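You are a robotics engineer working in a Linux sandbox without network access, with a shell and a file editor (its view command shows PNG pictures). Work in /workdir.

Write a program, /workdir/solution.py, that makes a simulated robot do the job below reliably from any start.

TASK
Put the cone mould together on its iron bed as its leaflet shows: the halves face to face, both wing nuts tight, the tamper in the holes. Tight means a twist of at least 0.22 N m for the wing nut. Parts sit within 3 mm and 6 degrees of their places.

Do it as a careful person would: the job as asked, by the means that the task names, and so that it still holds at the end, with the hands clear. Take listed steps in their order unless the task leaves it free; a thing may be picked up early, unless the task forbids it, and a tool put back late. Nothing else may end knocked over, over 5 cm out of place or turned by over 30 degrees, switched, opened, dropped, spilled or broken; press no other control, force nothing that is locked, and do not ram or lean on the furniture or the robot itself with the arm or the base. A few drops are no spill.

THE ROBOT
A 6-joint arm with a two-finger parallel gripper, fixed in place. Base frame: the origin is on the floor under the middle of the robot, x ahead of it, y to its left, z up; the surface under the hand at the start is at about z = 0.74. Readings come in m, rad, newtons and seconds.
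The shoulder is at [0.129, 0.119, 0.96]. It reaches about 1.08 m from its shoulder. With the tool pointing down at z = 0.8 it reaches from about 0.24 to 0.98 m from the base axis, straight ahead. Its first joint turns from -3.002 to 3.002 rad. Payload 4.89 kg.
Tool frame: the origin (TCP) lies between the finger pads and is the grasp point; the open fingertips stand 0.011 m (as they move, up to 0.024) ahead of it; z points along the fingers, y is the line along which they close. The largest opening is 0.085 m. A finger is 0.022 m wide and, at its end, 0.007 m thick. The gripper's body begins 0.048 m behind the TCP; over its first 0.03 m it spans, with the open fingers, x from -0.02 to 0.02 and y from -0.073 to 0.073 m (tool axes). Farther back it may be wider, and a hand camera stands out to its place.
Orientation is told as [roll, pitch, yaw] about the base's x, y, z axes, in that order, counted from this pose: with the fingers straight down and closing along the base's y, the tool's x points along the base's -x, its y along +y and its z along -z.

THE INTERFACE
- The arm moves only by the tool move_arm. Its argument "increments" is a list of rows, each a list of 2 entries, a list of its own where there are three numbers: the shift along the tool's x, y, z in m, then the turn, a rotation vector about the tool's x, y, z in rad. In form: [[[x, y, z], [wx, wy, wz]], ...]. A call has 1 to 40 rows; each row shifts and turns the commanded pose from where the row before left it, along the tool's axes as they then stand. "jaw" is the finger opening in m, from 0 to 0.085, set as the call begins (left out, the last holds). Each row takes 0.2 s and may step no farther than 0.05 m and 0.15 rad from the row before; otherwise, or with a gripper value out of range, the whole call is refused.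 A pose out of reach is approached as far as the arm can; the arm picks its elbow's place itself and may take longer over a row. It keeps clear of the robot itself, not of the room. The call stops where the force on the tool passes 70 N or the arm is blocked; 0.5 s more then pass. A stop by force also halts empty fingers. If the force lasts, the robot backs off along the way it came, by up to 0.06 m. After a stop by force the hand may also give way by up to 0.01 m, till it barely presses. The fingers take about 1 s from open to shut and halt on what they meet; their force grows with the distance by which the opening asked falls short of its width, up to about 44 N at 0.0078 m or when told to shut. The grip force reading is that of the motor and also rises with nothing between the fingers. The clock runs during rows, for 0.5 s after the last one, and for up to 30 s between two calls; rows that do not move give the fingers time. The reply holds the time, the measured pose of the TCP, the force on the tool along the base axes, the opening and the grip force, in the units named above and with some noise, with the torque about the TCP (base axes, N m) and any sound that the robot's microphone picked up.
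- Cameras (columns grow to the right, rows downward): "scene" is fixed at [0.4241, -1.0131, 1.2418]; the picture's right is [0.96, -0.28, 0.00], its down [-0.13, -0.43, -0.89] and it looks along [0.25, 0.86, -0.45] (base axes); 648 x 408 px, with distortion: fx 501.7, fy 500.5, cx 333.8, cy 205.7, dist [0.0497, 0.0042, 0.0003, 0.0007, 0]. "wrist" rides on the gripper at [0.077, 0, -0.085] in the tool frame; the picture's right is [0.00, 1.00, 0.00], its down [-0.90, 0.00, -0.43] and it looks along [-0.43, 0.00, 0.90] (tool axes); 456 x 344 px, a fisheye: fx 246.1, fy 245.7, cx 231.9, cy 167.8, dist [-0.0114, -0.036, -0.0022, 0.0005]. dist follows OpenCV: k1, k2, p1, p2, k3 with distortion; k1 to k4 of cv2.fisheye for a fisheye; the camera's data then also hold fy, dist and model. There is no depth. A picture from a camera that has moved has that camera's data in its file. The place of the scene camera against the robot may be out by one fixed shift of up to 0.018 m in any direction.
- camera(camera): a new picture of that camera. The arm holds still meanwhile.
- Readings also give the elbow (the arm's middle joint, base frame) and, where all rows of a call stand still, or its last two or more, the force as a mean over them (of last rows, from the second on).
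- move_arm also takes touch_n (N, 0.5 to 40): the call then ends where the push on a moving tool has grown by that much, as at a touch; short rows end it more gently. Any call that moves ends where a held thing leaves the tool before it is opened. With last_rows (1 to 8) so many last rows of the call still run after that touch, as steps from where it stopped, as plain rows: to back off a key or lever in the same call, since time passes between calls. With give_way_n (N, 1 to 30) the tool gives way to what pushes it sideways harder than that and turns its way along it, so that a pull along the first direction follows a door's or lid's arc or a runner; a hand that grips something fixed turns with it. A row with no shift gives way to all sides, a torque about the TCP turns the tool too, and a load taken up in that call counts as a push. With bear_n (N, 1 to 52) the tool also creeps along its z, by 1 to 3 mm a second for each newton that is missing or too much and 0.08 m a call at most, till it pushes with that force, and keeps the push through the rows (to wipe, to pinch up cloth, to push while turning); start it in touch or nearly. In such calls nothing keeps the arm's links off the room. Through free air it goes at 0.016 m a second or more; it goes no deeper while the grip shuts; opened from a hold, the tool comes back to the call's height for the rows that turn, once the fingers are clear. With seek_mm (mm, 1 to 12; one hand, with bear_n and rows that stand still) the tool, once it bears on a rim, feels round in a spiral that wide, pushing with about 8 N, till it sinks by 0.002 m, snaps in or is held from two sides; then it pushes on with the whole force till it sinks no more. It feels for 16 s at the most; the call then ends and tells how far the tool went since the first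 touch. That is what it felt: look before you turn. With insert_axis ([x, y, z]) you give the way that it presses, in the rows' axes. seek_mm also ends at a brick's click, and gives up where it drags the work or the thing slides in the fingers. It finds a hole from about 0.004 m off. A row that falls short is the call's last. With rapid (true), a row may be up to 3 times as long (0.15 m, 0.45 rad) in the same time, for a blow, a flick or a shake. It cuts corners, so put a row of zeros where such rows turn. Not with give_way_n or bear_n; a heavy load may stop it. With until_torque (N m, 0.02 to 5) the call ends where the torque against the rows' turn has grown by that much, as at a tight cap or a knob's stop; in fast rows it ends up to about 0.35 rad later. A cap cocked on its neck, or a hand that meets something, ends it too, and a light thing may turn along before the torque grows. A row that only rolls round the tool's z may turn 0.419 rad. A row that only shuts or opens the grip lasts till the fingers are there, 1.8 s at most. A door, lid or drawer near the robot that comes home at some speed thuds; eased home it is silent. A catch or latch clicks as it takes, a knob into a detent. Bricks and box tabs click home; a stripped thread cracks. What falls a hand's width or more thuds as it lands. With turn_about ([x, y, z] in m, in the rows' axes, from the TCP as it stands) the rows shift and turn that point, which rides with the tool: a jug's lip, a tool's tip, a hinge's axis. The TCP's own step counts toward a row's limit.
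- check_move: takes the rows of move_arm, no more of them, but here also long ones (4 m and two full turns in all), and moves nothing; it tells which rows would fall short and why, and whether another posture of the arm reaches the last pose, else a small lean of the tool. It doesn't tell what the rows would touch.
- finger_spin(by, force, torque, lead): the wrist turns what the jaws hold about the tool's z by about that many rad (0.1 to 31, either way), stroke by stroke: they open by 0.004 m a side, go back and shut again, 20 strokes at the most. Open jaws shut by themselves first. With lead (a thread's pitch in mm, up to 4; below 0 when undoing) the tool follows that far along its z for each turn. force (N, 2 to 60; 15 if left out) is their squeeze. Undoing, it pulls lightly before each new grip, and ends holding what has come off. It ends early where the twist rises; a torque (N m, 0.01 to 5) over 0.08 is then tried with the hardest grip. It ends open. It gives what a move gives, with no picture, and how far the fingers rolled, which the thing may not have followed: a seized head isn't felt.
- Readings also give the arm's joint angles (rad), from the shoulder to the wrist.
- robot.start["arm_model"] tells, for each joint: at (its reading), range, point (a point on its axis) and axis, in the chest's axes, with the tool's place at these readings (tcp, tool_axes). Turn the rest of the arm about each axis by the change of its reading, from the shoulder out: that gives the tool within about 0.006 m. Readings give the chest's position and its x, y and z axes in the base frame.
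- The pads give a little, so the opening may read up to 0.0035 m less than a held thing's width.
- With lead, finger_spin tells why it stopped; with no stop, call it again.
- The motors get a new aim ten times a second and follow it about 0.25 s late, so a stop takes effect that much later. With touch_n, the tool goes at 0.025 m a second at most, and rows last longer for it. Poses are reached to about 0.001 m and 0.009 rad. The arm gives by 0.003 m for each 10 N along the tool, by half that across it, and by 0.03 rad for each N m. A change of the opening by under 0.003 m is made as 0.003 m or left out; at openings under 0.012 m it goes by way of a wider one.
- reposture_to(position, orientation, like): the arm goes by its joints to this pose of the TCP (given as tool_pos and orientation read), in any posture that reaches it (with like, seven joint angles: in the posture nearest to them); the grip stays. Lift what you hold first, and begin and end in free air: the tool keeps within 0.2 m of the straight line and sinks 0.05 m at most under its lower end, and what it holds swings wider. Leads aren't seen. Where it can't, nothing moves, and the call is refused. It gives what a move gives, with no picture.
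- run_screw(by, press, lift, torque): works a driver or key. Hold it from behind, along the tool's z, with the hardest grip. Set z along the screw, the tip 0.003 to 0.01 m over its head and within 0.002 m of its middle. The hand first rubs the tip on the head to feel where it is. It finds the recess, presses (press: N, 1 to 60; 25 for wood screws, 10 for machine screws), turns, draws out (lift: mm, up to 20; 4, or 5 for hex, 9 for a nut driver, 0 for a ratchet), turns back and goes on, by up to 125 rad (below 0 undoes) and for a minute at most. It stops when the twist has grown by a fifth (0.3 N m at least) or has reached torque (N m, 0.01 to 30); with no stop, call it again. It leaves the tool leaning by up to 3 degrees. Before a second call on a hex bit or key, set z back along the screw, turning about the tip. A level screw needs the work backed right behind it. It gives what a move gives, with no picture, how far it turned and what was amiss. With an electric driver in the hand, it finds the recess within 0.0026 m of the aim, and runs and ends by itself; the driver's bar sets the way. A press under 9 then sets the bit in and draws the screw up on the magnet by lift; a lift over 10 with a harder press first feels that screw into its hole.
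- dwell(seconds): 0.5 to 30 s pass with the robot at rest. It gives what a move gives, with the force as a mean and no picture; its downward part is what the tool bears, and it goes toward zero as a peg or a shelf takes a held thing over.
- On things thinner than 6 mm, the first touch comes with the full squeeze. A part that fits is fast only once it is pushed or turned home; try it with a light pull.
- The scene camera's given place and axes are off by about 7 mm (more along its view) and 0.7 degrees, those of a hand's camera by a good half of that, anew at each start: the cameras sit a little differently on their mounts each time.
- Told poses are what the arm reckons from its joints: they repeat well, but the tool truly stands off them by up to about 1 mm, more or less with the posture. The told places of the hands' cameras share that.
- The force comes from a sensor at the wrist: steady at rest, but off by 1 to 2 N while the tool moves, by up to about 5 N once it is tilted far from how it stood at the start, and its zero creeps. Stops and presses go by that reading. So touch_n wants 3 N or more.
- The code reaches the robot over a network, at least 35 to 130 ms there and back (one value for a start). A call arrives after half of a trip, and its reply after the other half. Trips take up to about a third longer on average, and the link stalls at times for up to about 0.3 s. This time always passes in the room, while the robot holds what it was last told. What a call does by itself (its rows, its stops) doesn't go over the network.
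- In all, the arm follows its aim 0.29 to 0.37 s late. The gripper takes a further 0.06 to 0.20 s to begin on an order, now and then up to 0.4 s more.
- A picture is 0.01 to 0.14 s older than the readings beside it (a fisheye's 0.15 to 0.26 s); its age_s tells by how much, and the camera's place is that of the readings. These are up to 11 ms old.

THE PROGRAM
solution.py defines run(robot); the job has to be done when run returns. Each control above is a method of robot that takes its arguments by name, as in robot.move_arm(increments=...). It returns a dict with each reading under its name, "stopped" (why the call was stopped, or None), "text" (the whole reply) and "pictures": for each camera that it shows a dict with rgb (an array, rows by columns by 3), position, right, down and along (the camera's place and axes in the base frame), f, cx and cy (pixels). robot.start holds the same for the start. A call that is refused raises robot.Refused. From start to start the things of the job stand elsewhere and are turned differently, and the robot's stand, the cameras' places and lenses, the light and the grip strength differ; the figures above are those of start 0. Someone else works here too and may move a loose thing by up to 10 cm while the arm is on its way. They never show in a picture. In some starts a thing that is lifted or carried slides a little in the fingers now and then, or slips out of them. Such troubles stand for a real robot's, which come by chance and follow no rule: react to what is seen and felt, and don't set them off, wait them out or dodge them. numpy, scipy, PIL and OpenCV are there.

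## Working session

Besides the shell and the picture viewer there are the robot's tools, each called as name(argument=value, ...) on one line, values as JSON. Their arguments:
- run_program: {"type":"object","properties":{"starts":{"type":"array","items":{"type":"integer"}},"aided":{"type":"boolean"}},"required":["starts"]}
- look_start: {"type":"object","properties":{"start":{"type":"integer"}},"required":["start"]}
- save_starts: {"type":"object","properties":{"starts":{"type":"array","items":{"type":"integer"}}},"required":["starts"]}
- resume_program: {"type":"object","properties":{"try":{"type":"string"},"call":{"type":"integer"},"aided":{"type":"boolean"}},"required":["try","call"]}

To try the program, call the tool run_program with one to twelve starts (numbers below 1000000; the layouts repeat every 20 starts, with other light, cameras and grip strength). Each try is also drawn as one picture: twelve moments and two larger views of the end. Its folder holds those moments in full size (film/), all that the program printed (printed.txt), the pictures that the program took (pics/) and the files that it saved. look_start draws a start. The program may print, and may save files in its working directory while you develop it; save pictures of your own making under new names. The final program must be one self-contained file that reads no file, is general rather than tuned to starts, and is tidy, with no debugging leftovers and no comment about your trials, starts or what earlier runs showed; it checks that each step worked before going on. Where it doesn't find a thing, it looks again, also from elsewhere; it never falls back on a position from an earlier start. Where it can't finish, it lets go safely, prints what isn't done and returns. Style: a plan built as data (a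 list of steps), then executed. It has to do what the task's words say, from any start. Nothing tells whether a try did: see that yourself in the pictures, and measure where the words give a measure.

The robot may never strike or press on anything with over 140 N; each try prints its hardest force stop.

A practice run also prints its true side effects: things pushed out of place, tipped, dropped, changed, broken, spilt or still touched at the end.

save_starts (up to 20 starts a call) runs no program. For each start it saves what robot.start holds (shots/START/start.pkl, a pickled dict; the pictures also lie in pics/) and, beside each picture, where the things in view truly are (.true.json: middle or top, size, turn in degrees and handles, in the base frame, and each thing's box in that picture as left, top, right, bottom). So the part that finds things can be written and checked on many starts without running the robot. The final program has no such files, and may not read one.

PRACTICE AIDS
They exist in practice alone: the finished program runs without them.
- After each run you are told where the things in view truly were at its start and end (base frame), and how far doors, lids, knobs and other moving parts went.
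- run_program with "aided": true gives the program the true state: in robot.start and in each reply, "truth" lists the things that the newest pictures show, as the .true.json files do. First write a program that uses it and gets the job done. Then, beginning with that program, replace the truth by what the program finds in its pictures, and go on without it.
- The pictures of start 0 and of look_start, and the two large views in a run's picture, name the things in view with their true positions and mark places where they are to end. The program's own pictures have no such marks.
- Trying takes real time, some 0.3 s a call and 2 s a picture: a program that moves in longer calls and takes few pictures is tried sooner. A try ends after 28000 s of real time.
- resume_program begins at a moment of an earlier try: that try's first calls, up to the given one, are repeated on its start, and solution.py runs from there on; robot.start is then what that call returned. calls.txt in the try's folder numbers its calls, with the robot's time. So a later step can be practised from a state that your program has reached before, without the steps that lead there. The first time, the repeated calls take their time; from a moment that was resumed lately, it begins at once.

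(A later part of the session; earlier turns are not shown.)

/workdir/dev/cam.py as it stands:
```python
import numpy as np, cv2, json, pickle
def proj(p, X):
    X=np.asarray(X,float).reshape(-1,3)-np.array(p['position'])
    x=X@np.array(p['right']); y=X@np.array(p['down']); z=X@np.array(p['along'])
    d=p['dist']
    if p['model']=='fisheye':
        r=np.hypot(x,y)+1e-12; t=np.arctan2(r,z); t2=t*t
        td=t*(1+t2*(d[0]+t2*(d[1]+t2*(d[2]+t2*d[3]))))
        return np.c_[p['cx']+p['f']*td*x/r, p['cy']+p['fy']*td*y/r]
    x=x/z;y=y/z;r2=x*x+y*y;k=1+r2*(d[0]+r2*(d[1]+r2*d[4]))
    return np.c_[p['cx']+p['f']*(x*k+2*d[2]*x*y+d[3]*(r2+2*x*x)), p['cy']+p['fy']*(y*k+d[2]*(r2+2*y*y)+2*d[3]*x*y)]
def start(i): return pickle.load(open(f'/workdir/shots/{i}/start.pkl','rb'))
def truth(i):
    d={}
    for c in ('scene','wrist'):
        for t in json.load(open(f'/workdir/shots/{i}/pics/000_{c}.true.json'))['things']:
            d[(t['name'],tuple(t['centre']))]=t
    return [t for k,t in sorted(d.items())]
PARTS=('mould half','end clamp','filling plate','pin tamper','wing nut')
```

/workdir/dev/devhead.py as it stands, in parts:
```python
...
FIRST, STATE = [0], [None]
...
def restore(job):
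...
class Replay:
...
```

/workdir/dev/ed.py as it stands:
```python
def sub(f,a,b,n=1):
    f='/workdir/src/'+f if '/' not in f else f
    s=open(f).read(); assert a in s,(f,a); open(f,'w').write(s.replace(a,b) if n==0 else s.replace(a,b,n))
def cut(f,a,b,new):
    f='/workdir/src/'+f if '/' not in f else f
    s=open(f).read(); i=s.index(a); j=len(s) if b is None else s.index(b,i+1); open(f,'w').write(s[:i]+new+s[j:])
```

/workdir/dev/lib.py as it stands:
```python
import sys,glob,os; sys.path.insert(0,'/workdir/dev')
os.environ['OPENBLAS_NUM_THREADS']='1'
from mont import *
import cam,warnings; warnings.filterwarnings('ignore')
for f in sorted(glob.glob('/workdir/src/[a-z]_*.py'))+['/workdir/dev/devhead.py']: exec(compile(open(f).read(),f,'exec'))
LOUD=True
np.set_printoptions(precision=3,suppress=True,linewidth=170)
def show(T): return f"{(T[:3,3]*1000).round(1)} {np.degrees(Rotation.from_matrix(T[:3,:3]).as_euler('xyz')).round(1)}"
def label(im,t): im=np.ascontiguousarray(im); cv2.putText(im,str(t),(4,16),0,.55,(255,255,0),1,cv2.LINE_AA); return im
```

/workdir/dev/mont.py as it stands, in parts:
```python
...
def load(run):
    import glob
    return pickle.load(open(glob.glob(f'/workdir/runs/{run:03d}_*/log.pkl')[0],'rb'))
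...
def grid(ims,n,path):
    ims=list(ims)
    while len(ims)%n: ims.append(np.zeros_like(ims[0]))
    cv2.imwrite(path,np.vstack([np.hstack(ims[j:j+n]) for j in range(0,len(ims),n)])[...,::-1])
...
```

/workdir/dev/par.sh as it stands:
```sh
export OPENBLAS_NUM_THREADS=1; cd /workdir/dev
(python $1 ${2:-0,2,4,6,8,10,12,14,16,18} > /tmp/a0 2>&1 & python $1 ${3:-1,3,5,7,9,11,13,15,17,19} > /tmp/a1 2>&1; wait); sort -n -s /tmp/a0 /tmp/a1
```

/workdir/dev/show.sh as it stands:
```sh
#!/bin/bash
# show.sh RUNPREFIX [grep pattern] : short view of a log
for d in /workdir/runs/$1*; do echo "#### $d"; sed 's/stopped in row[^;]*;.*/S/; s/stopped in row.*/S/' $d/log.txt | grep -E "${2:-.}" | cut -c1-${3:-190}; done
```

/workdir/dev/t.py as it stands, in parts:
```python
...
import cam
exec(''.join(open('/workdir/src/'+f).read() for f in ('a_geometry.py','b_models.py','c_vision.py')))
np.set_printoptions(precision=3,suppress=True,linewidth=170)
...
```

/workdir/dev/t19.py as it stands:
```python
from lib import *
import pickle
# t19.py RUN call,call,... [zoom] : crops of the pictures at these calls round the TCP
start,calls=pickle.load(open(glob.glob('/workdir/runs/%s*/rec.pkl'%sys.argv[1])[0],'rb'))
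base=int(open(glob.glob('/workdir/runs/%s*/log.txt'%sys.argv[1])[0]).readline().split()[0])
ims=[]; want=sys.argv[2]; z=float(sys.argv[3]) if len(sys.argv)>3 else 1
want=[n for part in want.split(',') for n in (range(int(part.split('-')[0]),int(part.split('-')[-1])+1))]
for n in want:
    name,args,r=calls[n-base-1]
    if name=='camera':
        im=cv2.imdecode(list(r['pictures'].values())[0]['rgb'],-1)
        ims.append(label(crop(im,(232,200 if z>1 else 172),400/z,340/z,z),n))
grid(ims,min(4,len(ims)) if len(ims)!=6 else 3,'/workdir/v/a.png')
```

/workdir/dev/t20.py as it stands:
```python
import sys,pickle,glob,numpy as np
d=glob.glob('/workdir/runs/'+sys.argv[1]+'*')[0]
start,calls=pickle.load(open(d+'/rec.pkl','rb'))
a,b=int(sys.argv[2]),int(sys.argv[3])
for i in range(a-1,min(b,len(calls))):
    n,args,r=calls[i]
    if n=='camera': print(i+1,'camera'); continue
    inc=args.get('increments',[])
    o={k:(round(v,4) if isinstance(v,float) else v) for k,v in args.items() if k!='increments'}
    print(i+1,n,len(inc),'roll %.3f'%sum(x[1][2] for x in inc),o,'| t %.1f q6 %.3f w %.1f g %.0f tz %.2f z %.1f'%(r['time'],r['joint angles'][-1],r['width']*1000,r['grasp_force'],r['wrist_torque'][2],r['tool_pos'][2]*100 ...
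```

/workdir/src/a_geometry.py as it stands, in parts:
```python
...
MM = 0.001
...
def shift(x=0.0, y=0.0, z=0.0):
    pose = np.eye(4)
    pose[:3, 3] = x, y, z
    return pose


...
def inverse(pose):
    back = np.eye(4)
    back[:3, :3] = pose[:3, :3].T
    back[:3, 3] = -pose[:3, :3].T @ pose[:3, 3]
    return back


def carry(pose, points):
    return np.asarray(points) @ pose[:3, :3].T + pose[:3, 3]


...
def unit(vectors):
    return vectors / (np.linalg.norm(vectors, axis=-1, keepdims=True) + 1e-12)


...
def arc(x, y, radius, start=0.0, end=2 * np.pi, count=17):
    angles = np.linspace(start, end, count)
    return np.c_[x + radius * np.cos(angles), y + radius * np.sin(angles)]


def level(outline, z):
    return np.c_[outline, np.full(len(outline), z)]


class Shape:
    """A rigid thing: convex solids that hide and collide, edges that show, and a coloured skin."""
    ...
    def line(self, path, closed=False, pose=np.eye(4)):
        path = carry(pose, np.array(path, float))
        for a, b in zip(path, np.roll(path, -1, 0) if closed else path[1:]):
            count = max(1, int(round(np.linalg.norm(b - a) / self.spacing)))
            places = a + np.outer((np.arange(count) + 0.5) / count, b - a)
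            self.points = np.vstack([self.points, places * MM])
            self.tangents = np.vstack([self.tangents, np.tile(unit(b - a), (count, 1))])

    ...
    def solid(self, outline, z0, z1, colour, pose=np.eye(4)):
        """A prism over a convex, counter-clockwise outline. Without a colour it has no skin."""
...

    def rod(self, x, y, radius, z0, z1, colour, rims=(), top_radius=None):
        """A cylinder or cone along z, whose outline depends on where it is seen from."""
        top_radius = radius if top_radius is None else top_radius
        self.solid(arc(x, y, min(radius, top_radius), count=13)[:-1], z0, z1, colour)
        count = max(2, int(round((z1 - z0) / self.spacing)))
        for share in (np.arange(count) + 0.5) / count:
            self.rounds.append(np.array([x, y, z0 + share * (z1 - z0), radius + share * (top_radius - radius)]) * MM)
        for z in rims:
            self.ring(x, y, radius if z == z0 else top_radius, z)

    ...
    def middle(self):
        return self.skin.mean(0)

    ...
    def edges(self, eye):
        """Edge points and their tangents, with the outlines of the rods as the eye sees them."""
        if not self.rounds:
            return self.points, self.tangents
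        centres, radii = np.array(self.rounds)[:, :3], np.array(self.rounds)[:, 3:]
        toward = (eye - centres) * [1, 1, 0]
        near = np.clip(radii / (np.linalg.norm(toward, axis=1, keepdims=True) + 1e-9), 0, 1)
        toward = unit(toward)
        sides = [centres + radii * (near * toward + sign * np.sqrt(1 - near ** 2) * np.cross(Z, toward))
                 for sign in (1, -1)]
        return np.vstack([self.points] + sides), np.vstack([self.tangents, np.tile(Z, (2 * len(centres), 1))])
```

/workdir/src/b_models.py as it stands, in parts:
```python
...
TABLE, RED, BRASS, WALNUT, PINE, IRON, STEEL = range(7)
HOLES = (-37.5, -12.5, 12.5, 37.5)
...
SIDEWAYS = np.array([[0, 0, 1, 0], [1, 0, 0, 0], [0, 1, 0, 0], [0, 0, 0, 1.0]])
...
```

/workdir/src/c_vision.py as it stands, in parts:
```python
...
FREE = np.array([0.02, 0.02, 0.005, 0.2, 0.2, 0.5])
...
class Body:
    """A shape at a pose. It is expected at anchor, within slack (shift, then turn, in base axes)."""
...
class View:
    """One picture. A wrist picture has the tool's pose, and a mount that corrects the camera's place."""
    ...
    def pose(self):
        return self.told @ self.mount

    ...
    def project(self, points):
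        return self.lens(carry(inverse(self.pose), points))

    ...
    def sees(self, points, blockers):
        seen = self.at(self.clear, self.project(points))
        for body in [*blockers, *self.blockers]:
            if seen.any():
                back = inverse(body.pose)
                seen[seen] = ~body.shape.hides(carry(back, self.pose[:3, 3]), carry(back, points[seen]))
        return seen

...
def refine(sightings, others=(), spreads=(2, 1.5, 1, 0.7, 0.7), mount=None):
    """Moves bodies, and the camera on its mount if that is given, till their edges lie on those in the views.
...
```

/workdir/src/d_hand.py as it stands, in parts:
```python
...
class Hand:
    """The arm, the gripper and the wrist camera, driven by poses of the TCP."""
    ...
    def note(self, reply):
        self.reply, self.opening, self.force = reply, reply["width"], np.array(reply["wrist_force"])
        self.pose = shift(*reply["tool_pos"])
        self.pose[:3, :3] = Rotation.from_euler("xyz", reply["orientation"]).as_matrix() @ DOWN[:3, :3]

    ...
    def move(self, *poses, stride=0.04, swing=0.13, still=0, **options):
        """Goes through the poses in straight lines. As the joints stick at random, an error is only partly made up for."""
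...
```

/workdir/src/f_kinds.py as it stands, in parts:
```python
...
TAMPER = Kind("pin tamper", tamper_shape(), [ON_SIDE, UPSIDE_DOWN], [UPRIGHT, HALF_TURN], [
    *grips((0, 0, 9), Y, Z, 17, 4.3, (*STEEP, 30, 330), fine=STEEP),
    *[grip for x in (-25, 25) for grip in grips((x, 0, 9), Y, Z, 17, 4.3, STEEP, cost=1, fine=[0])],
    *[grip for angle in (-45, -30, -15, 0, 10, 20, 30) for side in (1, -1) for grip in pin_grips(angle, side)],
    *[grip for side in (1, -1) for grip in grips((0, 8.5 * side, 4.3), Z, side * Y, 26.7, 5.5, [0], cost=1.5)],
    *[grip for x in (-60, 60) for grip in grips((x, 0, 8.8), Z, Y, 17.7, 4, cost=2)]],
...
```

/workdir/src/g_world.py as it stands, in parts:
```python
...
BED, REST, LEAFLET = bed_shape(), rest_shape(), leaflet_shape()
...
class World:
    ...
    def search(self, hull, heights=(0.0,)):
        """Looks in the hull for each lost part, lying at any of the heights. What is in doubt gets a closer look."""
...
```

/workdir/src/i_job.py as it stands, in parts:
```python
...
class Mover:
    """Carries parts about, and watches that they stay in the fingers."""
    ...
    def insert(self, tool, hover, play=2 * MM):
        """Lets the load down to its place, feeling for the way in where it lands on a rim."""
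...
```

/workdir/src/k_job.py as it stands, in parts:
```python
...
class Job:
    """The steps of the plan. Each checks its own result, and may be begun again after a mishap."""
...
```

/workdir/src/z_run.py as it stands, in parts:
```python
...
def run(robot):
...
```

View /workdir/v/a.png

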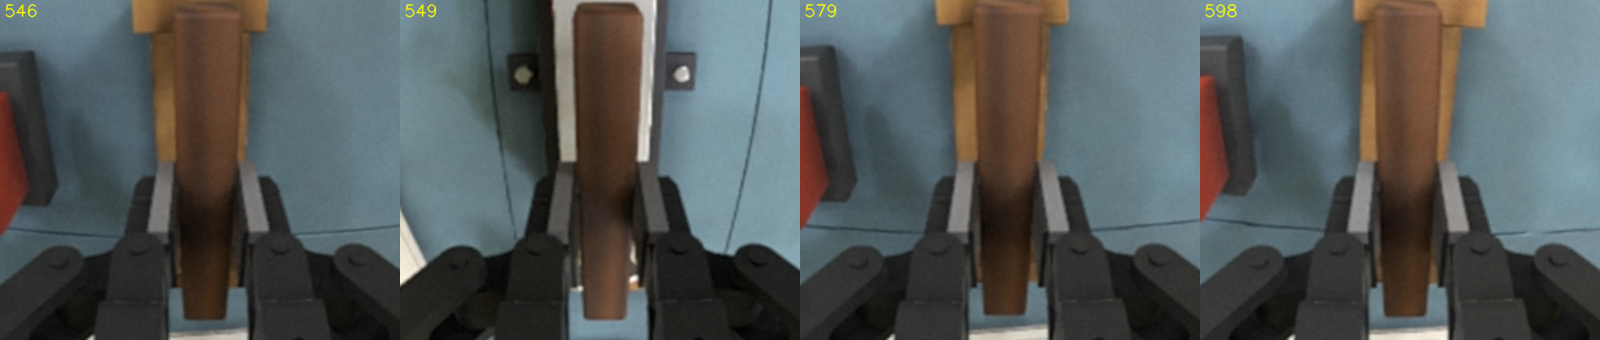

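```bash
cd /workdir; for d in 024_start1 024_start4 026_start402 026_start403 026_start405 026_start406 026_start408; do bash dev/show.sh $d "." 120 | sed -n '1p;/== 13/,$p' | grep "##\|lowered\|sought\|confirm\|sight\|settled\|MISHAP\|since"; done; python dev/t20.py 026_start406 510 527 40
```

```text
#### /workdir/runs/024_start1
682 sight 0.40 0.87 [0.46 -2.47 28.30] w 18.10
685 sight 0.50 0.91 [-0.13 -0.01 0.93] w 18.10
686 settled [0.14 -0.32 0.10 2.83 -1.40 4.56]
687 lowered [0.54 0.18 -0.60 2.12 -0.71 -4.44] [-1.00 -0.50 0.50] S
693 confirm pin tamper True 0.57 0.92 [0.05 0.28 -0.05 26.54 13.01 -1.88]
#### /workdir/runs/024_start4
638 sight 0.44 0.86 [0.46 -3.14 -8.41] w 18.00
641 sight 0.59 0.91 [-0.07 -0.14 24.17] w 18.00
645 settled [0.17 0.23 0.06 -4.05 1.42 -2.69]
646 lowered [-0.43 0.03 0.06 -2.61 4.22 -2.42] [0.00 -0.70 0.70] S
652 confirm pin tamper True 0.54 0.91 [0.10 -1.03 2.16 27.15 -15.04 -11.06]
#### /workdir/runs/026_start402
472 sight 0.45 0.88 [0.30 -3.44 57.55] w 18.10
475 sight 0.69 0.87 [-0.14 -0.77 -23.89] w 18.10
479 settled [-0.12 0.44 0.10 -2.12 -4.95 4.56]
480 lowered [-0.22 0.44 -0.50 -0.71 -3.54 4.56] [-0.30 0.00 0.80] S
486 confirm pin tamper True 0.76 0.92 [0.32 -0.46 -0.53 -85.84 9.56 3.19]
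#### /workdir/runs/026_start403
498 sight 0.44 0.85 [0.69 -2.38 27.59] w 18.10
501 sight 0.64 0.89 [-0.08 -1.05 12.88] w 18.10
502 settled [0.05 0.27 0.50 4.95 -2.12 3.68]
503 lowered [0.25 0.67 5.30 -3.54 3.53 3.62] [-0.60 0.20 -1.30] S
504 sought [-0.85 -0.13 -0.60 1.42 1.41 -7.35] f: [1.396, -4.712]
the tool went since the first touch: [-0.0009, -0.0007, -0.006]
505 lowered [0.20 0.10 -0.60 1.42 1.41 -0.35] [0.30 0.30 0.10] S
511 confirm pin tamper True 0.78 0.91 [0.16 -1.03 -0.27 -89.37 0.62 -4.04]
#### /workdir/runs/026_start405
588 sight 0.55 0.85 [0.49 -1.79 -1.84] w 17.90
591 sight 0.49 0.91 [0.34 3.63 20.11] w 17.90
593 settled [0.10 -0.22 -0.36 2.45 2.45 1.78]
594 lowered [0.10 -0.22 1.24 7.35 4.61 0.32] [-1.40 -1.90 0.30] S
600 confirm pin tamper True 0.63 0.91 [0.02 0.01 0.03 32.39 -5.49 -0.39]
#### /workdir/runs/026_start406
509 sight 0.41 0.88 [0.79 -2.59 51.51] w 18.00
512 sight 0.55 0.79 [0.01 -7.11 -135.23] w 18.00
516 settled [-0.08 -0.08 -0.36 -0.55 -0.54 1.38]
517 lowered [-0.18 -0.28 18.54 -1.96 -1.95 1.38] [0.40 0.90 -1.60] S
518 sought [-2.08 2.62 4.84 -11.97 -11.73 -12.62] , -1.571]
the tool went since the first touch: [-0.0011, 0.0019, -0.0013]
519 lowered [0.70 -0.40 4.54 -2.03 -6.16 -10.21] [0.50 1.10 -0.60] S
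520 sought [0.60 0.40 4.24 -1.95 5.08 15.71] : [4.363, -1.571]
the tool went since the first touch: [0.0003, 0.0008, -0.0003]
521 lowered [-0.10 0.00 4.24 0.88 5.10 11.98] [0.30 0.80 0.20] S
522 sought [0.00 -2.00 4.24 11.41 -2.63 3.69]  [4.363, -1.571]
the tool went since the first touch: [-0.0001, -0.0018, 0.0001]
522 MISHAP the pin tamper does not go down to its place
526 lowered [0.20 0.20 4.80 2.14 2.11 -0.00] [-0.40 1.00 -1.70] S
542 sight 0.47 0.88 [0.51 -1.98 33.11] w 18.00
545 sight 0.54 0.91 [0.48 -0.61 5.50] w 18.00
546 settled [0.09 -0.14 -0.09 -1.98 -1.97 -1.63]
547 lowered [-0.01 -0.04 0.41 -1.98 -1.97 -1.63] [-0.60 0.90 -0.30] S
553 confirm pin tamper True 0.74 0.92 [0.47 -0.30 -0.52 -84.22 24.89 8.66]
#### /workdir/runs/026_start408
561 sight 0.45 0.83 [0.80 -3.71 43.11] w 18.00
564 sight 0.72 0.85 [0.49 -1.17 -4.64] w 18.00
568 settled [0.32 -0.20 0.00 2.83 0.00 0.18]
569 lowered [0.42 -0.10 4.90 1.41 -1.41 0.19] [0.70 -0.40 -1.30] S
570 sought [0.52 -1.60 -1.10 -1.41 1.42 -1.81] 222, -4.712]
the tool went since the first touch: [0.0004, -0.0013, -0.0002]
571 lowered [0.10 0.00 -1.10 -1.41 1.42 -1.81] [0.80 -0.30 -0.20] S
577 confirm pin tamper True 0.53 0.90 [1.81 -0.67 -0.21 28.49 19.38 3.03]
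510 move_arm 3 roll -0.001 {} | t 1250.8 q6 0.360 w 18.0 g 20 tz -0.06 z 826.4 
511 move_arm 22 roll -1.575 {} | t 1256.5 q6 -1.412 w 18.0 g 20 tz -0.02 z 885.6 
512 camera
513 move_arm 7 roll -0.002 {} | t 1259.0 q6 -1.377 w 18.0 g 20 tz 0.00 z 869.9 
514 move_arm 5 roll 0.000 {} | t 1260.7 q6 -1.379 w 18.0 g 20 tz -0.03 z 869.9 
515 move_arm 5 roll 0.000 {} | t 1262.5 q6 -1.379 w 18.0 g 20 tz -0.03 z 870.4 
516 move_arm 5 roll 0.000 {} | t 1264.3 q6 -1.379 w 18.0 g 20 tz -0.05 z 869.5 
517 move_arm 14 roll 0.000 {'touch_n': 6} | t 1266.8 q6 -1.377 w 18.0 g 20 tz -0.05 z 850.4 stopped in row 10: the force on the tool
518 move_arm 1 roll 0.000 {'bear_n': 8, 'seek_mm': 3, 'insert_axis': [-0.13756240488596258, -0.0, 0.9904931018245359]} | t 1275.2 q6 -1.356 w 18.0 g 19 tz 0.00 z 836.7 stopped in row 1: it sank and bears agai
519 move_arm 3 roll -0.012 {'touch_n': 6} | t 1276.5 q6 -1.361 w 18.0 g 19 tz -0.05 z 836.4 stopped in row 3: the force on the tool 
520 move_arm 1 roll 0.000 {'bear_n': 8, 'seek_mm': 3, 'insert_axis': [-0.14053326070386146, 0.0029702234187000687, 0.9900715026748236]} | t 1282.9 q6 -1.389 w 18.0 g 20 tz -0.10 z 836.1 stopped in row 1: it sank and bears agai
521 move_arm 3 roll 0.016 {'touch_n': 6} | t 1284.2 q6 -1.386 w 18.0 g 19 tz -0.09 z 836.1 stopped in row 3: the force on the tool 
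522 move_arm 1 roll 0.000 {'bear_n': 8, 'seek_mm': 3, 'insert_axis': [-0.13062563953108336, -0.0029742908299976722, 0.9914273023732775]} | t 1289.4 q6 -1.381 w 18.0 g 20 tz -0.05 z 836.1 stopped in row 1: it sank and bears agai
523 dwell 0 roll 0.000 {'seconds': 0.5} | t 1290.5 q6 -1.381 w 18.0 g 19 tz -0.04 z 836.1 
524 move_arm 5 roll 0.000 {} | t 1292.3 q6 -1.381 w 18.0 g 20 tz -0.05 z 861.0 
525 move_arm 23 roll 1.578 {} | t 1298.4 q6 0.358 w 18.0 g 20 tz -0.02 z 841.7 
526 move_arm 12 roll 0.000 {'touch_n': 4} | t 1301.4 q6 0.358 w 18.0 g 20 tz -0.06 z 816.5 stopped in row 12: the force on the tool
527 move_arm 2 roll 0.000 {'jaw': 0.035} | t 1302.9 q6 0.358 w 35.5 g 0 tz -0.07 z 816.6 
```

```bash
cd /workdir; grep -B2 -A3 " slid " runs/02[4-6]*/log.txt | cut -c1-150 | sed 's/runs.//; s/.log.txt//; s/stopped in.*//'; echo; grep -h "lowered" runs/026*/log.txt | awk '{gsub(/[\[\]]/,""); if ($5>1.5 || $5<-1.5) print $1,$5}' | tr '\n' ';'
```

```text
026_start402-39 sight 0.30 0.00 [0.03 -0.36 15.78] w 37.70
026_start402-42 sight 0.13 0.00 [0.13 -3.71 -410.86] w 37.70
026_start402:42 slid (5.0 -0.0 4.6|-0.0 -23.5 -0.0)
026_start402-43 TEXT out of reach, approached as far as the arm can: row 4 (row 4: the arm would meet the robot's body; short by 0.003 m 
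026_start402-44 lowered [2.97 -0.02 16.44 1.58 213.93 -2.73] [-1.70 1.00 2.20] None
026_start402-44 MISHAP something lies where the wing nut was to be set down
--
026_start402-86 sight 0.20 0.89 [-0.39 -1.29 28.85] w 18.10
026_start402-89 sight 0.49 0.89 [0.12 -10.36 158.37] w 18.10
026_start402:89 slid (-2.2 0.0 -0.8|0.0 9.1 0.0)
026_start402-91 lowered [-0.04 -0.01 1.43 2.73 2.72 -1.61] [-0.30 0.50 0.60] 
026_start402-99 examine pin tamper 0.55 0.88 True (457.6 500.4 748.6|90.0 0.0 134.6) [0.04 -0.20 0.00 -0.00 -0.00 -6.88]
026_start402-99 STAGE pin tamper 14.16 (443.9 486.9 767.3|-180.0 -20.0 -135.4) -> (325.1 841.6 782.7|-180.0 35.0 -45.1)
--
026_start402-259 sight 0.52 0.00 [0.26 0.53 22.14] w 38.90
026_start402-262 sight 0.58 0.00 [0.45 -1.74 -55.98] w 38.90
026_start402:262 slid (2.1 -0.0 -1.7|-0.0 -3.2 -0.0)
026_start402-264 settled [0.14 0.28 0.32 -4.64 -1.88 2.14]
026_start402-265 lowered [0.84 -0.32 2.22 3.41 1.13 2.52] [-0.20 0.20 0.50] 
026_start402-266 STOP move_arm 
--
026_start405-33 sight 0.10 0.00 [0.05 -0.34 -1.49] w 19.50
026_start405-36 sight 0.27 0.00 [0.03 -2.77 43.95] w 19.50
026_start405:36 slid (-0.8 -0.0 -2.7|-0.0 2.5 -0.0)
026_start405-38 lowered [-0.42 0.49 2.35 -3.00 1.14 -0.17] [-0.20 -0.50 0.90] 
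026_start405-46 examine wing nut 0.72 0.93 True (456.2 575.3 747.8|90.0 18.9 178.0) [-3.11 0.70 -0.07 -5.87 -329.97 -35.25]
026_start405-46 STAGE pin tamper 14.23 (438.6 671.2 767.3|180.0 20.0 159.0) -> (396.6 841.8 782.7|180.0 -35.0 135.0)
--
026_start405-116 sight 0.75 0.83 [-0.22 0.19 -6.85] w 16.00
026_start405-119 sight 0.58 0.73 [0.34 2.99 3.11] w 16.00
026_start405:119 slid (0.2 -0.0 3.0|-0.0 0.2 -0.0)
026_start405-122 settled [-0.07 -0.16 0.07 -3.55 2.08 1.78]
026_start405-123 lowered [0.63 -0.36 1.47 -2.13 3.50 -0.22] [0.50 0.40 -5.00] 
026_start405-129 confirm mould half True 0.90 0.90 [1.09 -0.22 0.78 3.18 -3.15 -1.00]
--
026_start405-229 sight 0.38 0.63 [1.15 -0.29 6.54] w 48.00
026_start405-232 sight 0.54 0.85 [1.51 1.75 -70.52] w 48.00
026_start405:232 slid (4.2 0.0 1.4|0.0 -4.0 0.0)
026_start405-234 lowered [0.28 -0.53 1.43 3.83 -1.50 1.88] [2.60 -1.00 -2.40] 
026_start405-242 examine end clamp 0.63 0.94 True (340.6 647.2 740.0|-0.0 -0.0 89.9) [-0.03 -2.10 -0.00 0.00 -0.00 -1.35]
026_start405-242 FETCH end clamp 0.87 (340.6 637.2 775.6|-180.0 0.0 -90.1) -> (451.1 787.1 795.6|-180.0 0.0 -45.1)
--
026_start405-310 sight 0.27 0.00 [0.21 -0.39 31.07] w 38.70
026_start405-313 sight 0.29 0.00 [-0.01 10.60 165.89] w 38.70
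026_start405:313 slid (-5.3 -0.0 9.9|-0.0 9.5 0.0)
026_start405-315 lowered [-0.24 0.79 -4.19 -3.09 -0.00 0.20] [-3.10 -1.60 1.20] None
026_start405-323 examine wing nut 0.48 0.92 False (349.1 584.5 740.2|-0.3 0.3 177.7) [0.03 -7.61 0.24 -9.06 -8.69 3101.93]
026_start405-323 FETCH wing nut 0.87 (348.9 584.3 769.9|-179.7 0.3 -92.3) -> (444.1 794.2 847.1|180.0 -0.0 104.9)
--
026_start405-588 sight 0.55 0.85 [0.49 -1.79 -1.84] w 17.90
026_start405-591 sight 0.49 0.91 [0.34 3.63 20.11] w 17.90
026_start405:591 slid (-0.2 0.0 3.7|0.0 1.2 0.0)
026_start405-593 settled [0.10 -0.22 -0.36 2.45 2.45 1.78]
026_start405-594 lowered [0.10 -0.22 1.24 7.35 4.61 0.32] [-1.40 -1.90 0.30] 
026_start405-600 confirm pin tamper True 0.63 0.91 [0.02 0.01 0.03 32.39 -5.49 -0.39]
--
026_start406-54 sight 0.73 0.86 [-0.08 -0.40 -7.33] w 16.00
026_start406-57 sight 0.68 0.88 [0.19 3.34 1.82] w 16.00
026_start406:57 slid (0.1 0.0 3.3|0.0 0.1 0.0)
026_start406-61 settled [-0.14 -0.23 0.06 -0.14 -0.12 -1.05]
026_start406-62 lowered [0.16 -0.03 0.76 -0.14 -0.12 -1.05] [-0.60 0.50 -5.20] 
026_start406-68 confirm mould half True 0.73 0.85 [0.31 0.08 0.66 1.59 2.44 -0.13]
--
026_start406-76 sight 0.63 0.89 [0.03 -0.43 -4.10] w 16.00
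026_start406-79 sight 0.70 0.69 [0.07 3.62 -1.65] w 16.00
026_start406:79 slid (0.1 0.0 3.6|0.0 -0.1 0.0)
026_start406-80 settled [-0.25 0.08 -0.11 -1.63 5.41 -1.62]
026_start406-81 lowered [0.05 0.58 0.19 1.87 -0.97 -1.64] [-0.10 0.50 -5.00] 
026_start406-87 confirm mould half True 0.89 0.89 [-0.62 0.09 0.46 0.38 0.50 -4.07]
--
026_start406-139 sight 0.60 0.90 [0.29 -0.30 -3.29] w 48.00
026_start406-143 sight 0.59 0.87 [-0.02 3.53 -6.12] w 48.00
026_start406:143 slid (0.2 -0.0 3.6|0.0 -0.4 -0.0)
026_start406-147 settled [-0.07 -0.27 -0.19 3.66 6.42 -5.65]
026_start406-148 lowered [-0.17 0.23 22.91 -2.03 0.80 -3.66] [-1.10 1.00 -2.50] 
026_start406-149 STOP move_arm 
--
026_start406-197 sight 0.71 0.00 [-0.12 0.54 -2.75] w 42.00
026_start406-200 sight 0.71 0.00 [-0.07 4.91 -2.58] w 42.00
026_start406:200 slid (-0.0 0.0 4.9|0.0 -0.1 -0.0)
026_start406-201 settled [0.25 -0.01 -0.07 -0.99 1.83 3.37]
026_start406-202 lowered [0.65 0.19 0.53 -0.99 1.83 3.37] [0.00 0.70 0.40] 
026_start406-208 confirm filling plate True 0.76 0.87 [-0.17 0.72 -0.73 38.26 6.99 5.90]
--
026_start406-509 sight 0.41 0.88 [0.79 -2.59 51.51] w 18.00
026_start406-512 sight 0.55 0.79 [0.01 -7.11 -135.23] w 18.00
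026_start406:512 slid (3.6 -0.0 -6.9|-0.0 -7.7 -0.0)
026_start406-516 settled [-0.08 -0.08 -0.36 -0.55 -0.54 1.38]
026_start406-517 lowered [-0.18 -0.28 18.54 -1.96 -1.95 1.38] [0.40 0.90 -1.60] 
026_start406-518 STOP move_arm 
--
026_start407-60 sight 0.48 0.93 [-0.26 0.75 -10.91] w 28.40
026_start407-63 sight 0.46 0.90 [0.26 0.49 100.63] w 28.40
026_start407:63 slid (-0.8 0.0 3.0|0.0 5.8 -0.0)
026_start407-65 lowered [0.72 0.47 0.82 -1.45 1.02 -0.21] [-1.50 0.70 1.00] 
026_start407-73 examine pin tamper 0.54 0.89 True (343.1 825.3 782.5|-0.0 0.0 -134.9) [0.02 1.20 0.00 0.00 0.00 0.31]
026_start407-73 == 2 stand the first half in the bed t 174.50
--
026_start407-203 sight 0.68 0.00 [0.26 0.37 -6.20] w 42.00
026_start407-206 sight 0.58 0.00 [0.46 4.60 -1.99] w 42.00
026_start407:206 slid (0.5 -0.0 4.6|-0.0 -0.1 -0.0)
026_start407-207 settled [-0.17 -0.00 0.59 2.13 2.13 -1.66]
026_start407-208 lowered [-0.07 -0.30 0.39 0.72 0.72 -1.66] [-1.70 0.60 0.90] 
026_start407-214 confirm filling plate True 0.72 0.89 [0.48 -0.01 -0.79 39.73 3.13 -0.70]
--
026_start408-113 sight 0.25 0.65 [0.48 -1.41 11.60] w 28.40
026_start408-117 sight 0.39 0.91 [1.04 -3.35 5.14] w 28.40
026_start408:117 slid (0.9 0.0 -3.3|-0.0 0.3 0.0)
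026_start408-119 lowered [-0.15 0.30 2.25 -1.43 -0.65 1.39] [-0.20 0.50 1.40] 
026_start408-127 examine pin tamper 0.68 0.82 True (164.9 822.0 748.6|90.0 0.0 -91.2) [0.59 0.73 0.00 -3141.43 32.01 0.00]
026_start408-127 STAGE pin tamper 14.16 (184.1 821.6 767.3|180.0 20.0 178.8) -> (324.7 842.4 782.7|180.0 -35.0 135.1)

44 16.44;265 2.22;503 5.30;38 2.35;315 -4.19;148 22.91;517 18.54;519 4.54;521 4.24;526 4.80;44 -1.66;229 5.00;554 11.10;556 4.90;558 4.90;563 4.00;119 2.25;164 2.10;569 4.90;
```

```bash
cd /workdir/dev; export OPENBLAS_NUM_THREADS=1; cp -r ../src src_026; cat > t21.py <<'EOF'
# replay a run with the sources it was made with, dump sights/confirm/track inputs
import sys,glob,os; sys.path.insert(0,'/workdir/dev')
os.environ['OPENBLAS_NUM_THREADS']='1'
import warnings; warnings.filterwarnings('ignore')
for f in sorted(glob.glob('/workdir/dev/%s/[a-z]_*.py'%sys.argv[1]))+['/workdir/dev/devhead.py']: exec(compile(open(f).read(),f,'exec'))
LOUD=True
_log=log
def log(*a): pass
for name in sys.argv[2:]:
    d=glob.glob('/workdir/runs/%s*'%name)[0]; out=[]
    R=Replay(d+'/rec.pkl')
    old=Mover.sight
    def sight(self,pose,reach=0.0):
        fit=old(self,pose,reach)
        out.append(dict(call=R.at,kind=self.move.part.kind.name,load=self.load.pose.copy(),reach=reach,tool=self.hand.pose.copy(),opening=self.hand.opening,mount=self.hand.mount.copy(),picture=R.calls[R.at-1][2]['pictures']['wrist'],fit=fit.body.pose.copy(),final=self.move.result is None))
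        return fit
    Mover.sight=sight
    try: run(R)
    except Exception as e: print(name,repr(e)[:200])
    Mover.sight=old
    pickle.dump(out,open('/workdir/dev/sights_%s.pkl'%name,'wb')); print(name,len(out),R.at,flush=True)
EOF
(python t21.py src_026 026_start402 026_start403 026_start405 > /tmp/a1.txt 2>&1 &) ; (python t21.py src_026 026_start406 026_start407 026_start408 > /tmp/a2.txt 2>&1 &); python t19.py 026_start402 481-486 2.2
```

```text
(no output)
```

View /workdir/v/a.png

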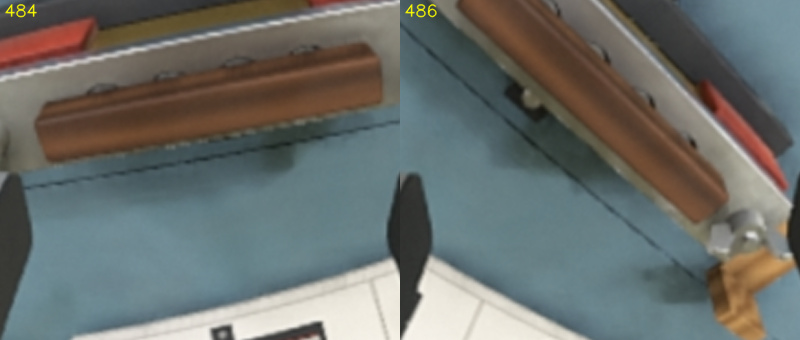

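```bash
cd /workdir/dev; export OPENBLAS_NUM_THREADS=1; cat >> lib.py <<'EOF'
import pickle,re
class Run:
    def __init__(s,name):
        s.dir=glob.glob('/workdir/runs/%s*'%name)[0]; s.start,s.calls=pickle.load(open(s.dir+'/rec.pkl','rb'))
        s.log=[l.rstrip() for l in open(s.dir+'/log.txt') if l[0].isdigit()]; s.base=int(s.log[0].split()[0])
        s.states={int(re.findall(r'state(\d+)',f)[0]):pickle.load(open(f,'rb')) for f in glob.glob(s.dir+'/state*.pkl')}
        s.mount=s.states[max(s.states)][1]['mount']
    def hand(s,n):
        h=Hand.__new__(Hand); k=n-s.base-1
        while k>=0 and s.calls[k][0]=='camera': k-=1
        h.note(s.calls[k][2] if k>=0 else s.start); return h
    def view(s,n,mount=None):
        name,args,r=s.calls[n-s.base-1]; h=s.hand(n); p=r['pictures']['wrist']
        return View(dict(p,rgb=cv2.imdecode(p['rgb'],-1)),h.pose,h.opening,s.mount if mount is None else mount)
    def views(s,n,count,mount=None):
        ks=[k for k in range(n,s.base,-1) if s.calls[k-s.base-1][0]=='camera'][:count]
        return [s.view(k,mount) for k in ks[::-1]]
    def lines(s,pat): return [(int(l.split()[0]),l) for l in s.log if re.search(pat,l)]
    def job(s,step):
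        class R: start=s.start; Refused=ValueError
        STATE[0]=base64.b85encode(zlib.compress(pickle.dumps(s.states[step][1]))); return restore(Job(R))
def poses(l):
    out=[]
    for a,b in re.findall(r'\(([-\d. ]+)\|([-\d. ]+)\)',l):
        T=shift(*np.array(a.split(),float)*MM); T[:3,:3]=Rotation.from_euler('xyz',np.array(b.split(),float),degrees=True).as_matrix(); out.append(T)
    return out
def overlay(view,body,others=(),z=3,size=(400,340),colour=(0,255,0)):
    pts,_=body.shape.edges(carry(inverse(body.pose),view.pose[:3,3])); P=carry(body.pose,pts); P=P[view.sees(P,[body,*others])]
    c=view.project(body.middle[None])[0]; M=np.array([[z,0,size[0]/2-z*c[0]],[0,z,size[1]/2-z*c[1]]])
    im=cv2.warpAffine(view.picture['rgb'],M,size,flags=cv2.INTER_CUBIC)
    for p in view.project(P)@M[:,:2].T+M[:,2]: cv2.circle(im,tuple(np.rint(p).astype(int)),1,colour,-1)
    return im
EOF
python - <<'EOF'
import sys; sys.path.insert(0,'.')
from ed import *
sub('a_geometry.py','''        count = max(2, int(round((z1 - z0) / self.spacing)))
        for share in (np.arange(count) + 0.5) / count:
            self.rounds.append(np.array([x, y, z0 + share * (z1 - z0), radius + share * (top_radius - radius)]) * MM)
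        for z in rims:''','''        self.round((x, y, z0), (x, y, z1), radius, top_radius)
        for z in rims:''')
sub('a_geometry.py','''    def rod(self, x, y, radius, z0, z1, colour, rims=(), top_radius=None):
        """A cylinder or cone along z, whose outline depends on where it is seen from."""
''','''    def round(self, start, end, radius, end_radius):
        """A surface curved about a line; its outline depends on where it is seen from."""
        along = np.subtract(end, start)
        count = max(2, int(round(np.linalg.norm(along) / self.spacing)))
        for share in (np.arange(count) + 0.5) / count:
            self.rounds.append(np.r_[(start + share * along) * MM, unit(along), (radius + share * (end_radius - radius)) * MM])

    def rod(self, x, y, radius, z0, z1, colour, rims=(), top_radius=None):
        """A cylinder or cone along z."""
''')
cut('a_geometry.py','        centres, radii = np.array(self.rounds)',None,'''        centres, axes, radii = np.split(np.array(self.rounds), [3, 6], 1)
        toward = np.cross(axes, np.cross(eye - centres, axes))
        near = np.clip(radii / (np.linalg.norm(toward, axis=1, keepdims=True) + 1e-9), 0, 1)
        toward = unit(toward)
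        sides = [centres + radii * (near * toward + sign * np.sqrt(1 - near ** 2) * np.cross(axes, toward))
                 for sign in (1, -1)]
        return np.vstack([self.points] + sides), np.vstack([self.tangents, axes, axes])
''')
sub('a_geometry.py','with the outlines of the rods as','with the outlines of curved surfaces as')
EOF
cat > t22.py <<'EOF'
from lib import *
sets=[]
for name in ['026_start402','026_start403','026_start405','026_start406','026_start407','026_start408']:
    R=Run(name)
    for n,l in R.lines('examine pin tamper')[:3]:
        T=poses(l)[0]; S=R.states[1][1]
        sets.append((R.views(n,3),T,[Body(REST,S['rest']),Body(BED,S['bed'])]))
print(len(sets))
def model(w,h0,h,r,L,r0=None):
    r0=r if r0 is None else r0
    s=Shape(); corners=[(w-r,h-r,r),(r-w,h-r,r),(r0-w,h0+r0,r0),(w-r0,h0+r0,r0)]
    outline=np.vstack([arc(y,z,q,k*np.pi/2,(k+1)*np.pi/2,3) for k,(y,z,q) in enumerate(corners)])
    s.solid(outline,-L,L,WALNUT,SIDEWAYS)
    for x in (-L,L): s.line(level(outline,x),True,SIDEWAYS)
    for y,z,q in corners: s.round((-L,y,z),(L,y,z),q,q)
    for x in HOLES:
        s.rod(x,0,8.6,-9,0,STEEL,rims=(-9,)); s.rod(x,0,.9,-34,-9,STEEL,rims=(-34,),top_radius=1.6)
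    return s
def score(s):
    out=[]
    for views,T,others in sets:
        b=Body(s,T,FREE); h,t=refine({b:views},others,(2,1.5,1,.7,.7,.5))[b]; out.append(h/t)
    return np.mean(out)
if __name__=='__main__':
    print('old',score(TAMPER.shape))
    p=np.array([9,0,18,3,61,3.]); best=score(model(*p)); print(p,best)
    for step in (.6,.3):
        for k in range(6):
            for sg in (1,-1):
                for _ in range(5):
                    q=p.copy(); q[k]+=sg*step*(2 if k in(3,5) else 1)
                    if min(q[3],q[5])<.2: break
                    v=score(model(*q))
                    if v<=best: break
                    p,best=q,v; print(p,best,flush=True)
    s=model(*p); ims=[]
    for views,T,others in sets[:8:2]:
        b=Body(s,T,FREE); refine({b:views},others); ims+=[overlay(v,b,others,2.4) for v in views]
    grid(ims,4,'/workdir/v/a.png')
EOF
time python t22.py
```

```text
13
old 0.4892913173363299
[ 9.  0. 18.  3. 61.  3.] 0.4402808320179477
[ 9.  -0.6 18.   3.  61.   3. ] 0.455514153573429
[ 9.  -1.2 18.   3.  61.   3. ] 0.459303494492132
[ 9.  -1.2 18.   3.  60.4  3. ] 0.476148676912438
[ 9.  -1.2 17.7  3.  60.4  3. ] 0.4769372210743362
[ 9.  -1.2 17.7  3.  60.1  3. ] 0.477256805765661
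[ 9.  -1.2 17.7  3.  60.1  2.4] 0.47746763894307165
real	0m53.889s
user	0m37.532s
sys	0m0.164s
```

View /workdir/v/a.png

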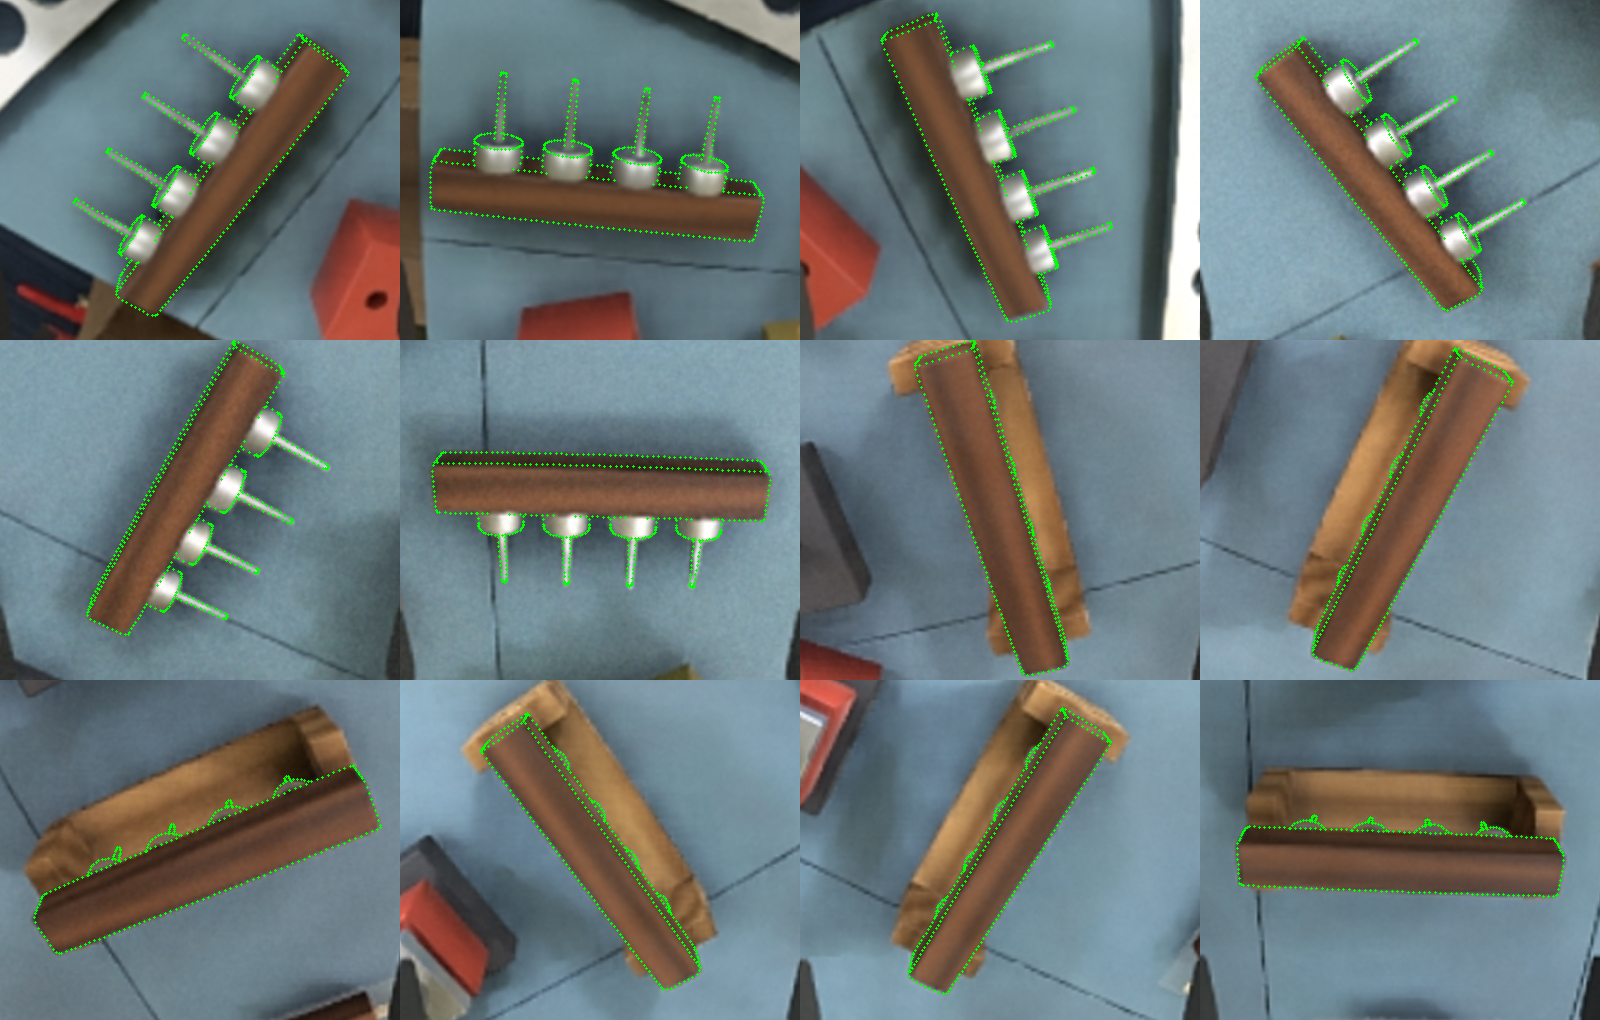

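```bash
cd /workdir/dev; export OPENBLAS_NUM_THREADS=1; cat /tmp/a1.txt /tmp/a2.txt; python - <<'EOF'
import sys; sys.path.insert(0,'.')
from ed import *
cut('a_geometry.py','    def round(self','    def rod(self','''    def round(self, start, end, radii, core=(0, 0, 0)):
        """A surface curved about a line, or about a box of that half size. Its outline depends on where it is seen from."""
        along = np.subtract(end, start)
        count = max(2, int(round(np.linalg.norm(along) / self.spacing)))
        for share in (np.arange(count) + 0.5) / count:
            self.rounds.append(np.r_[unit(along), np.r_[start + share * along, core, np.interp(share, (0, 1), radii)] * MM])

''')
sub('a_geometry.py','self.round((x, y, z0), (x, y, z1), radius, top_radius)','self.round((x, y, z0), (x, y, z1), (radius, top_radius))')
cut('a_geometry.py','        centres, axes, radii = np.split',None,'''        axes, centres, cores, radii = np.split(np.array(self.rounds), [3, 6, 9], 1)
        toward = np.cross(axes, np.cross(eye - centres, axes))
        near = np.clip((radii + cores.max(1, keepdims=True)) / (np.linalg.norm(toward, axis=1, keepdims=True) + 1e-9), 0, 1)
        normals = [near * unit(toward) + sign * np.sqrt(1 - near ** 2) * np.cross(axes, unit(toward)) for sign in (1, -1)]
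        sides = [centres + radii * normal + cores * np.sign(normal) for normal in normals]
        return np.vstack([self.points] + sides), np.vstack([self.tangents, axes, axes])
''')
s=open('t22.py').read()
a=s.index('def model'); b=s.index('def score')
s=s[:a]+'''def model(w,h0,h,r,L,c=8.6,cl=9,pl=34,e=0):
    s=Shape(); corners=[(w-r,h-r,r),(r-w,h-r,r),(r-w,h0+r,r),(w-r,h0+r,r)]
    outline=np.vstack([arc(y,z,q,k*np.pi/2,(k+1)*np.pi/2,3) for k,(y,z,q) in enumerate(corners)])
    s.solid(outline,-L,L,WALNUT,SIDEWAYS)
    for x in (-L,L): s.line(level(outline,x),True,SIDEWAYS)
    s.round((-L,0,(h+h0)/2),(L,0,(h+h0)/2),(r,r),(0,w-r,(h-h0)/2-r))
    for x in HOLES:
        s.rod(x,0,c,-cl,h0,STEEL,rims=(-cl,)); s.rod(x,0,.9,-pl,-cl,STEEL,rims=(-pl,),top_radius=1.6)
    return s
'''+s[b:]
s=s.replace('[9,0,18,3,61,3.]','[9,0,18,2.5,60.3,8.6,9,34]').replace('range(6):','[0,2,3,4,5,6,7]:').replace('(2 if k in(3,5) else 1)','(2 if k==3 else 1)').replace('min(q[3],q[5])','q[3]').replace('(.6,.3)','(.6,.3,.15)')
open('t22.py','w').write(s)
EOF
time python t22.py
```

```text
13
old 0.4892913173363299
[ 9.   0.  18.   2.5 60.3  8.6  9.  34. ] 0.5306978879509151
[ 9.   0.  18.   2.5 60.3  8.   9.  34. ] 0.5493756174849158
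[ 9.   0.  18.   2.5 60.3  7.4  9.  34. ] 0.5546127816697517
[ 9.   0.  18.   2.5 60.3  7.4  9.  33.4] 0.5549720839921569
[ 9.   0.  18.3  2.5 60.3  7.4  9.  33.4] 0.5613155276978352
[ 9.   0.  18.3  2.5 60.3  7.1  9.  33.4] 0.5618524232486041
[ 9.   0.  18.3  2.5 60.3  7.1  9.  33.1] 0.5624566514053521
real	1m23.010s
user	0m55.238s
sys	0m0.176s
```

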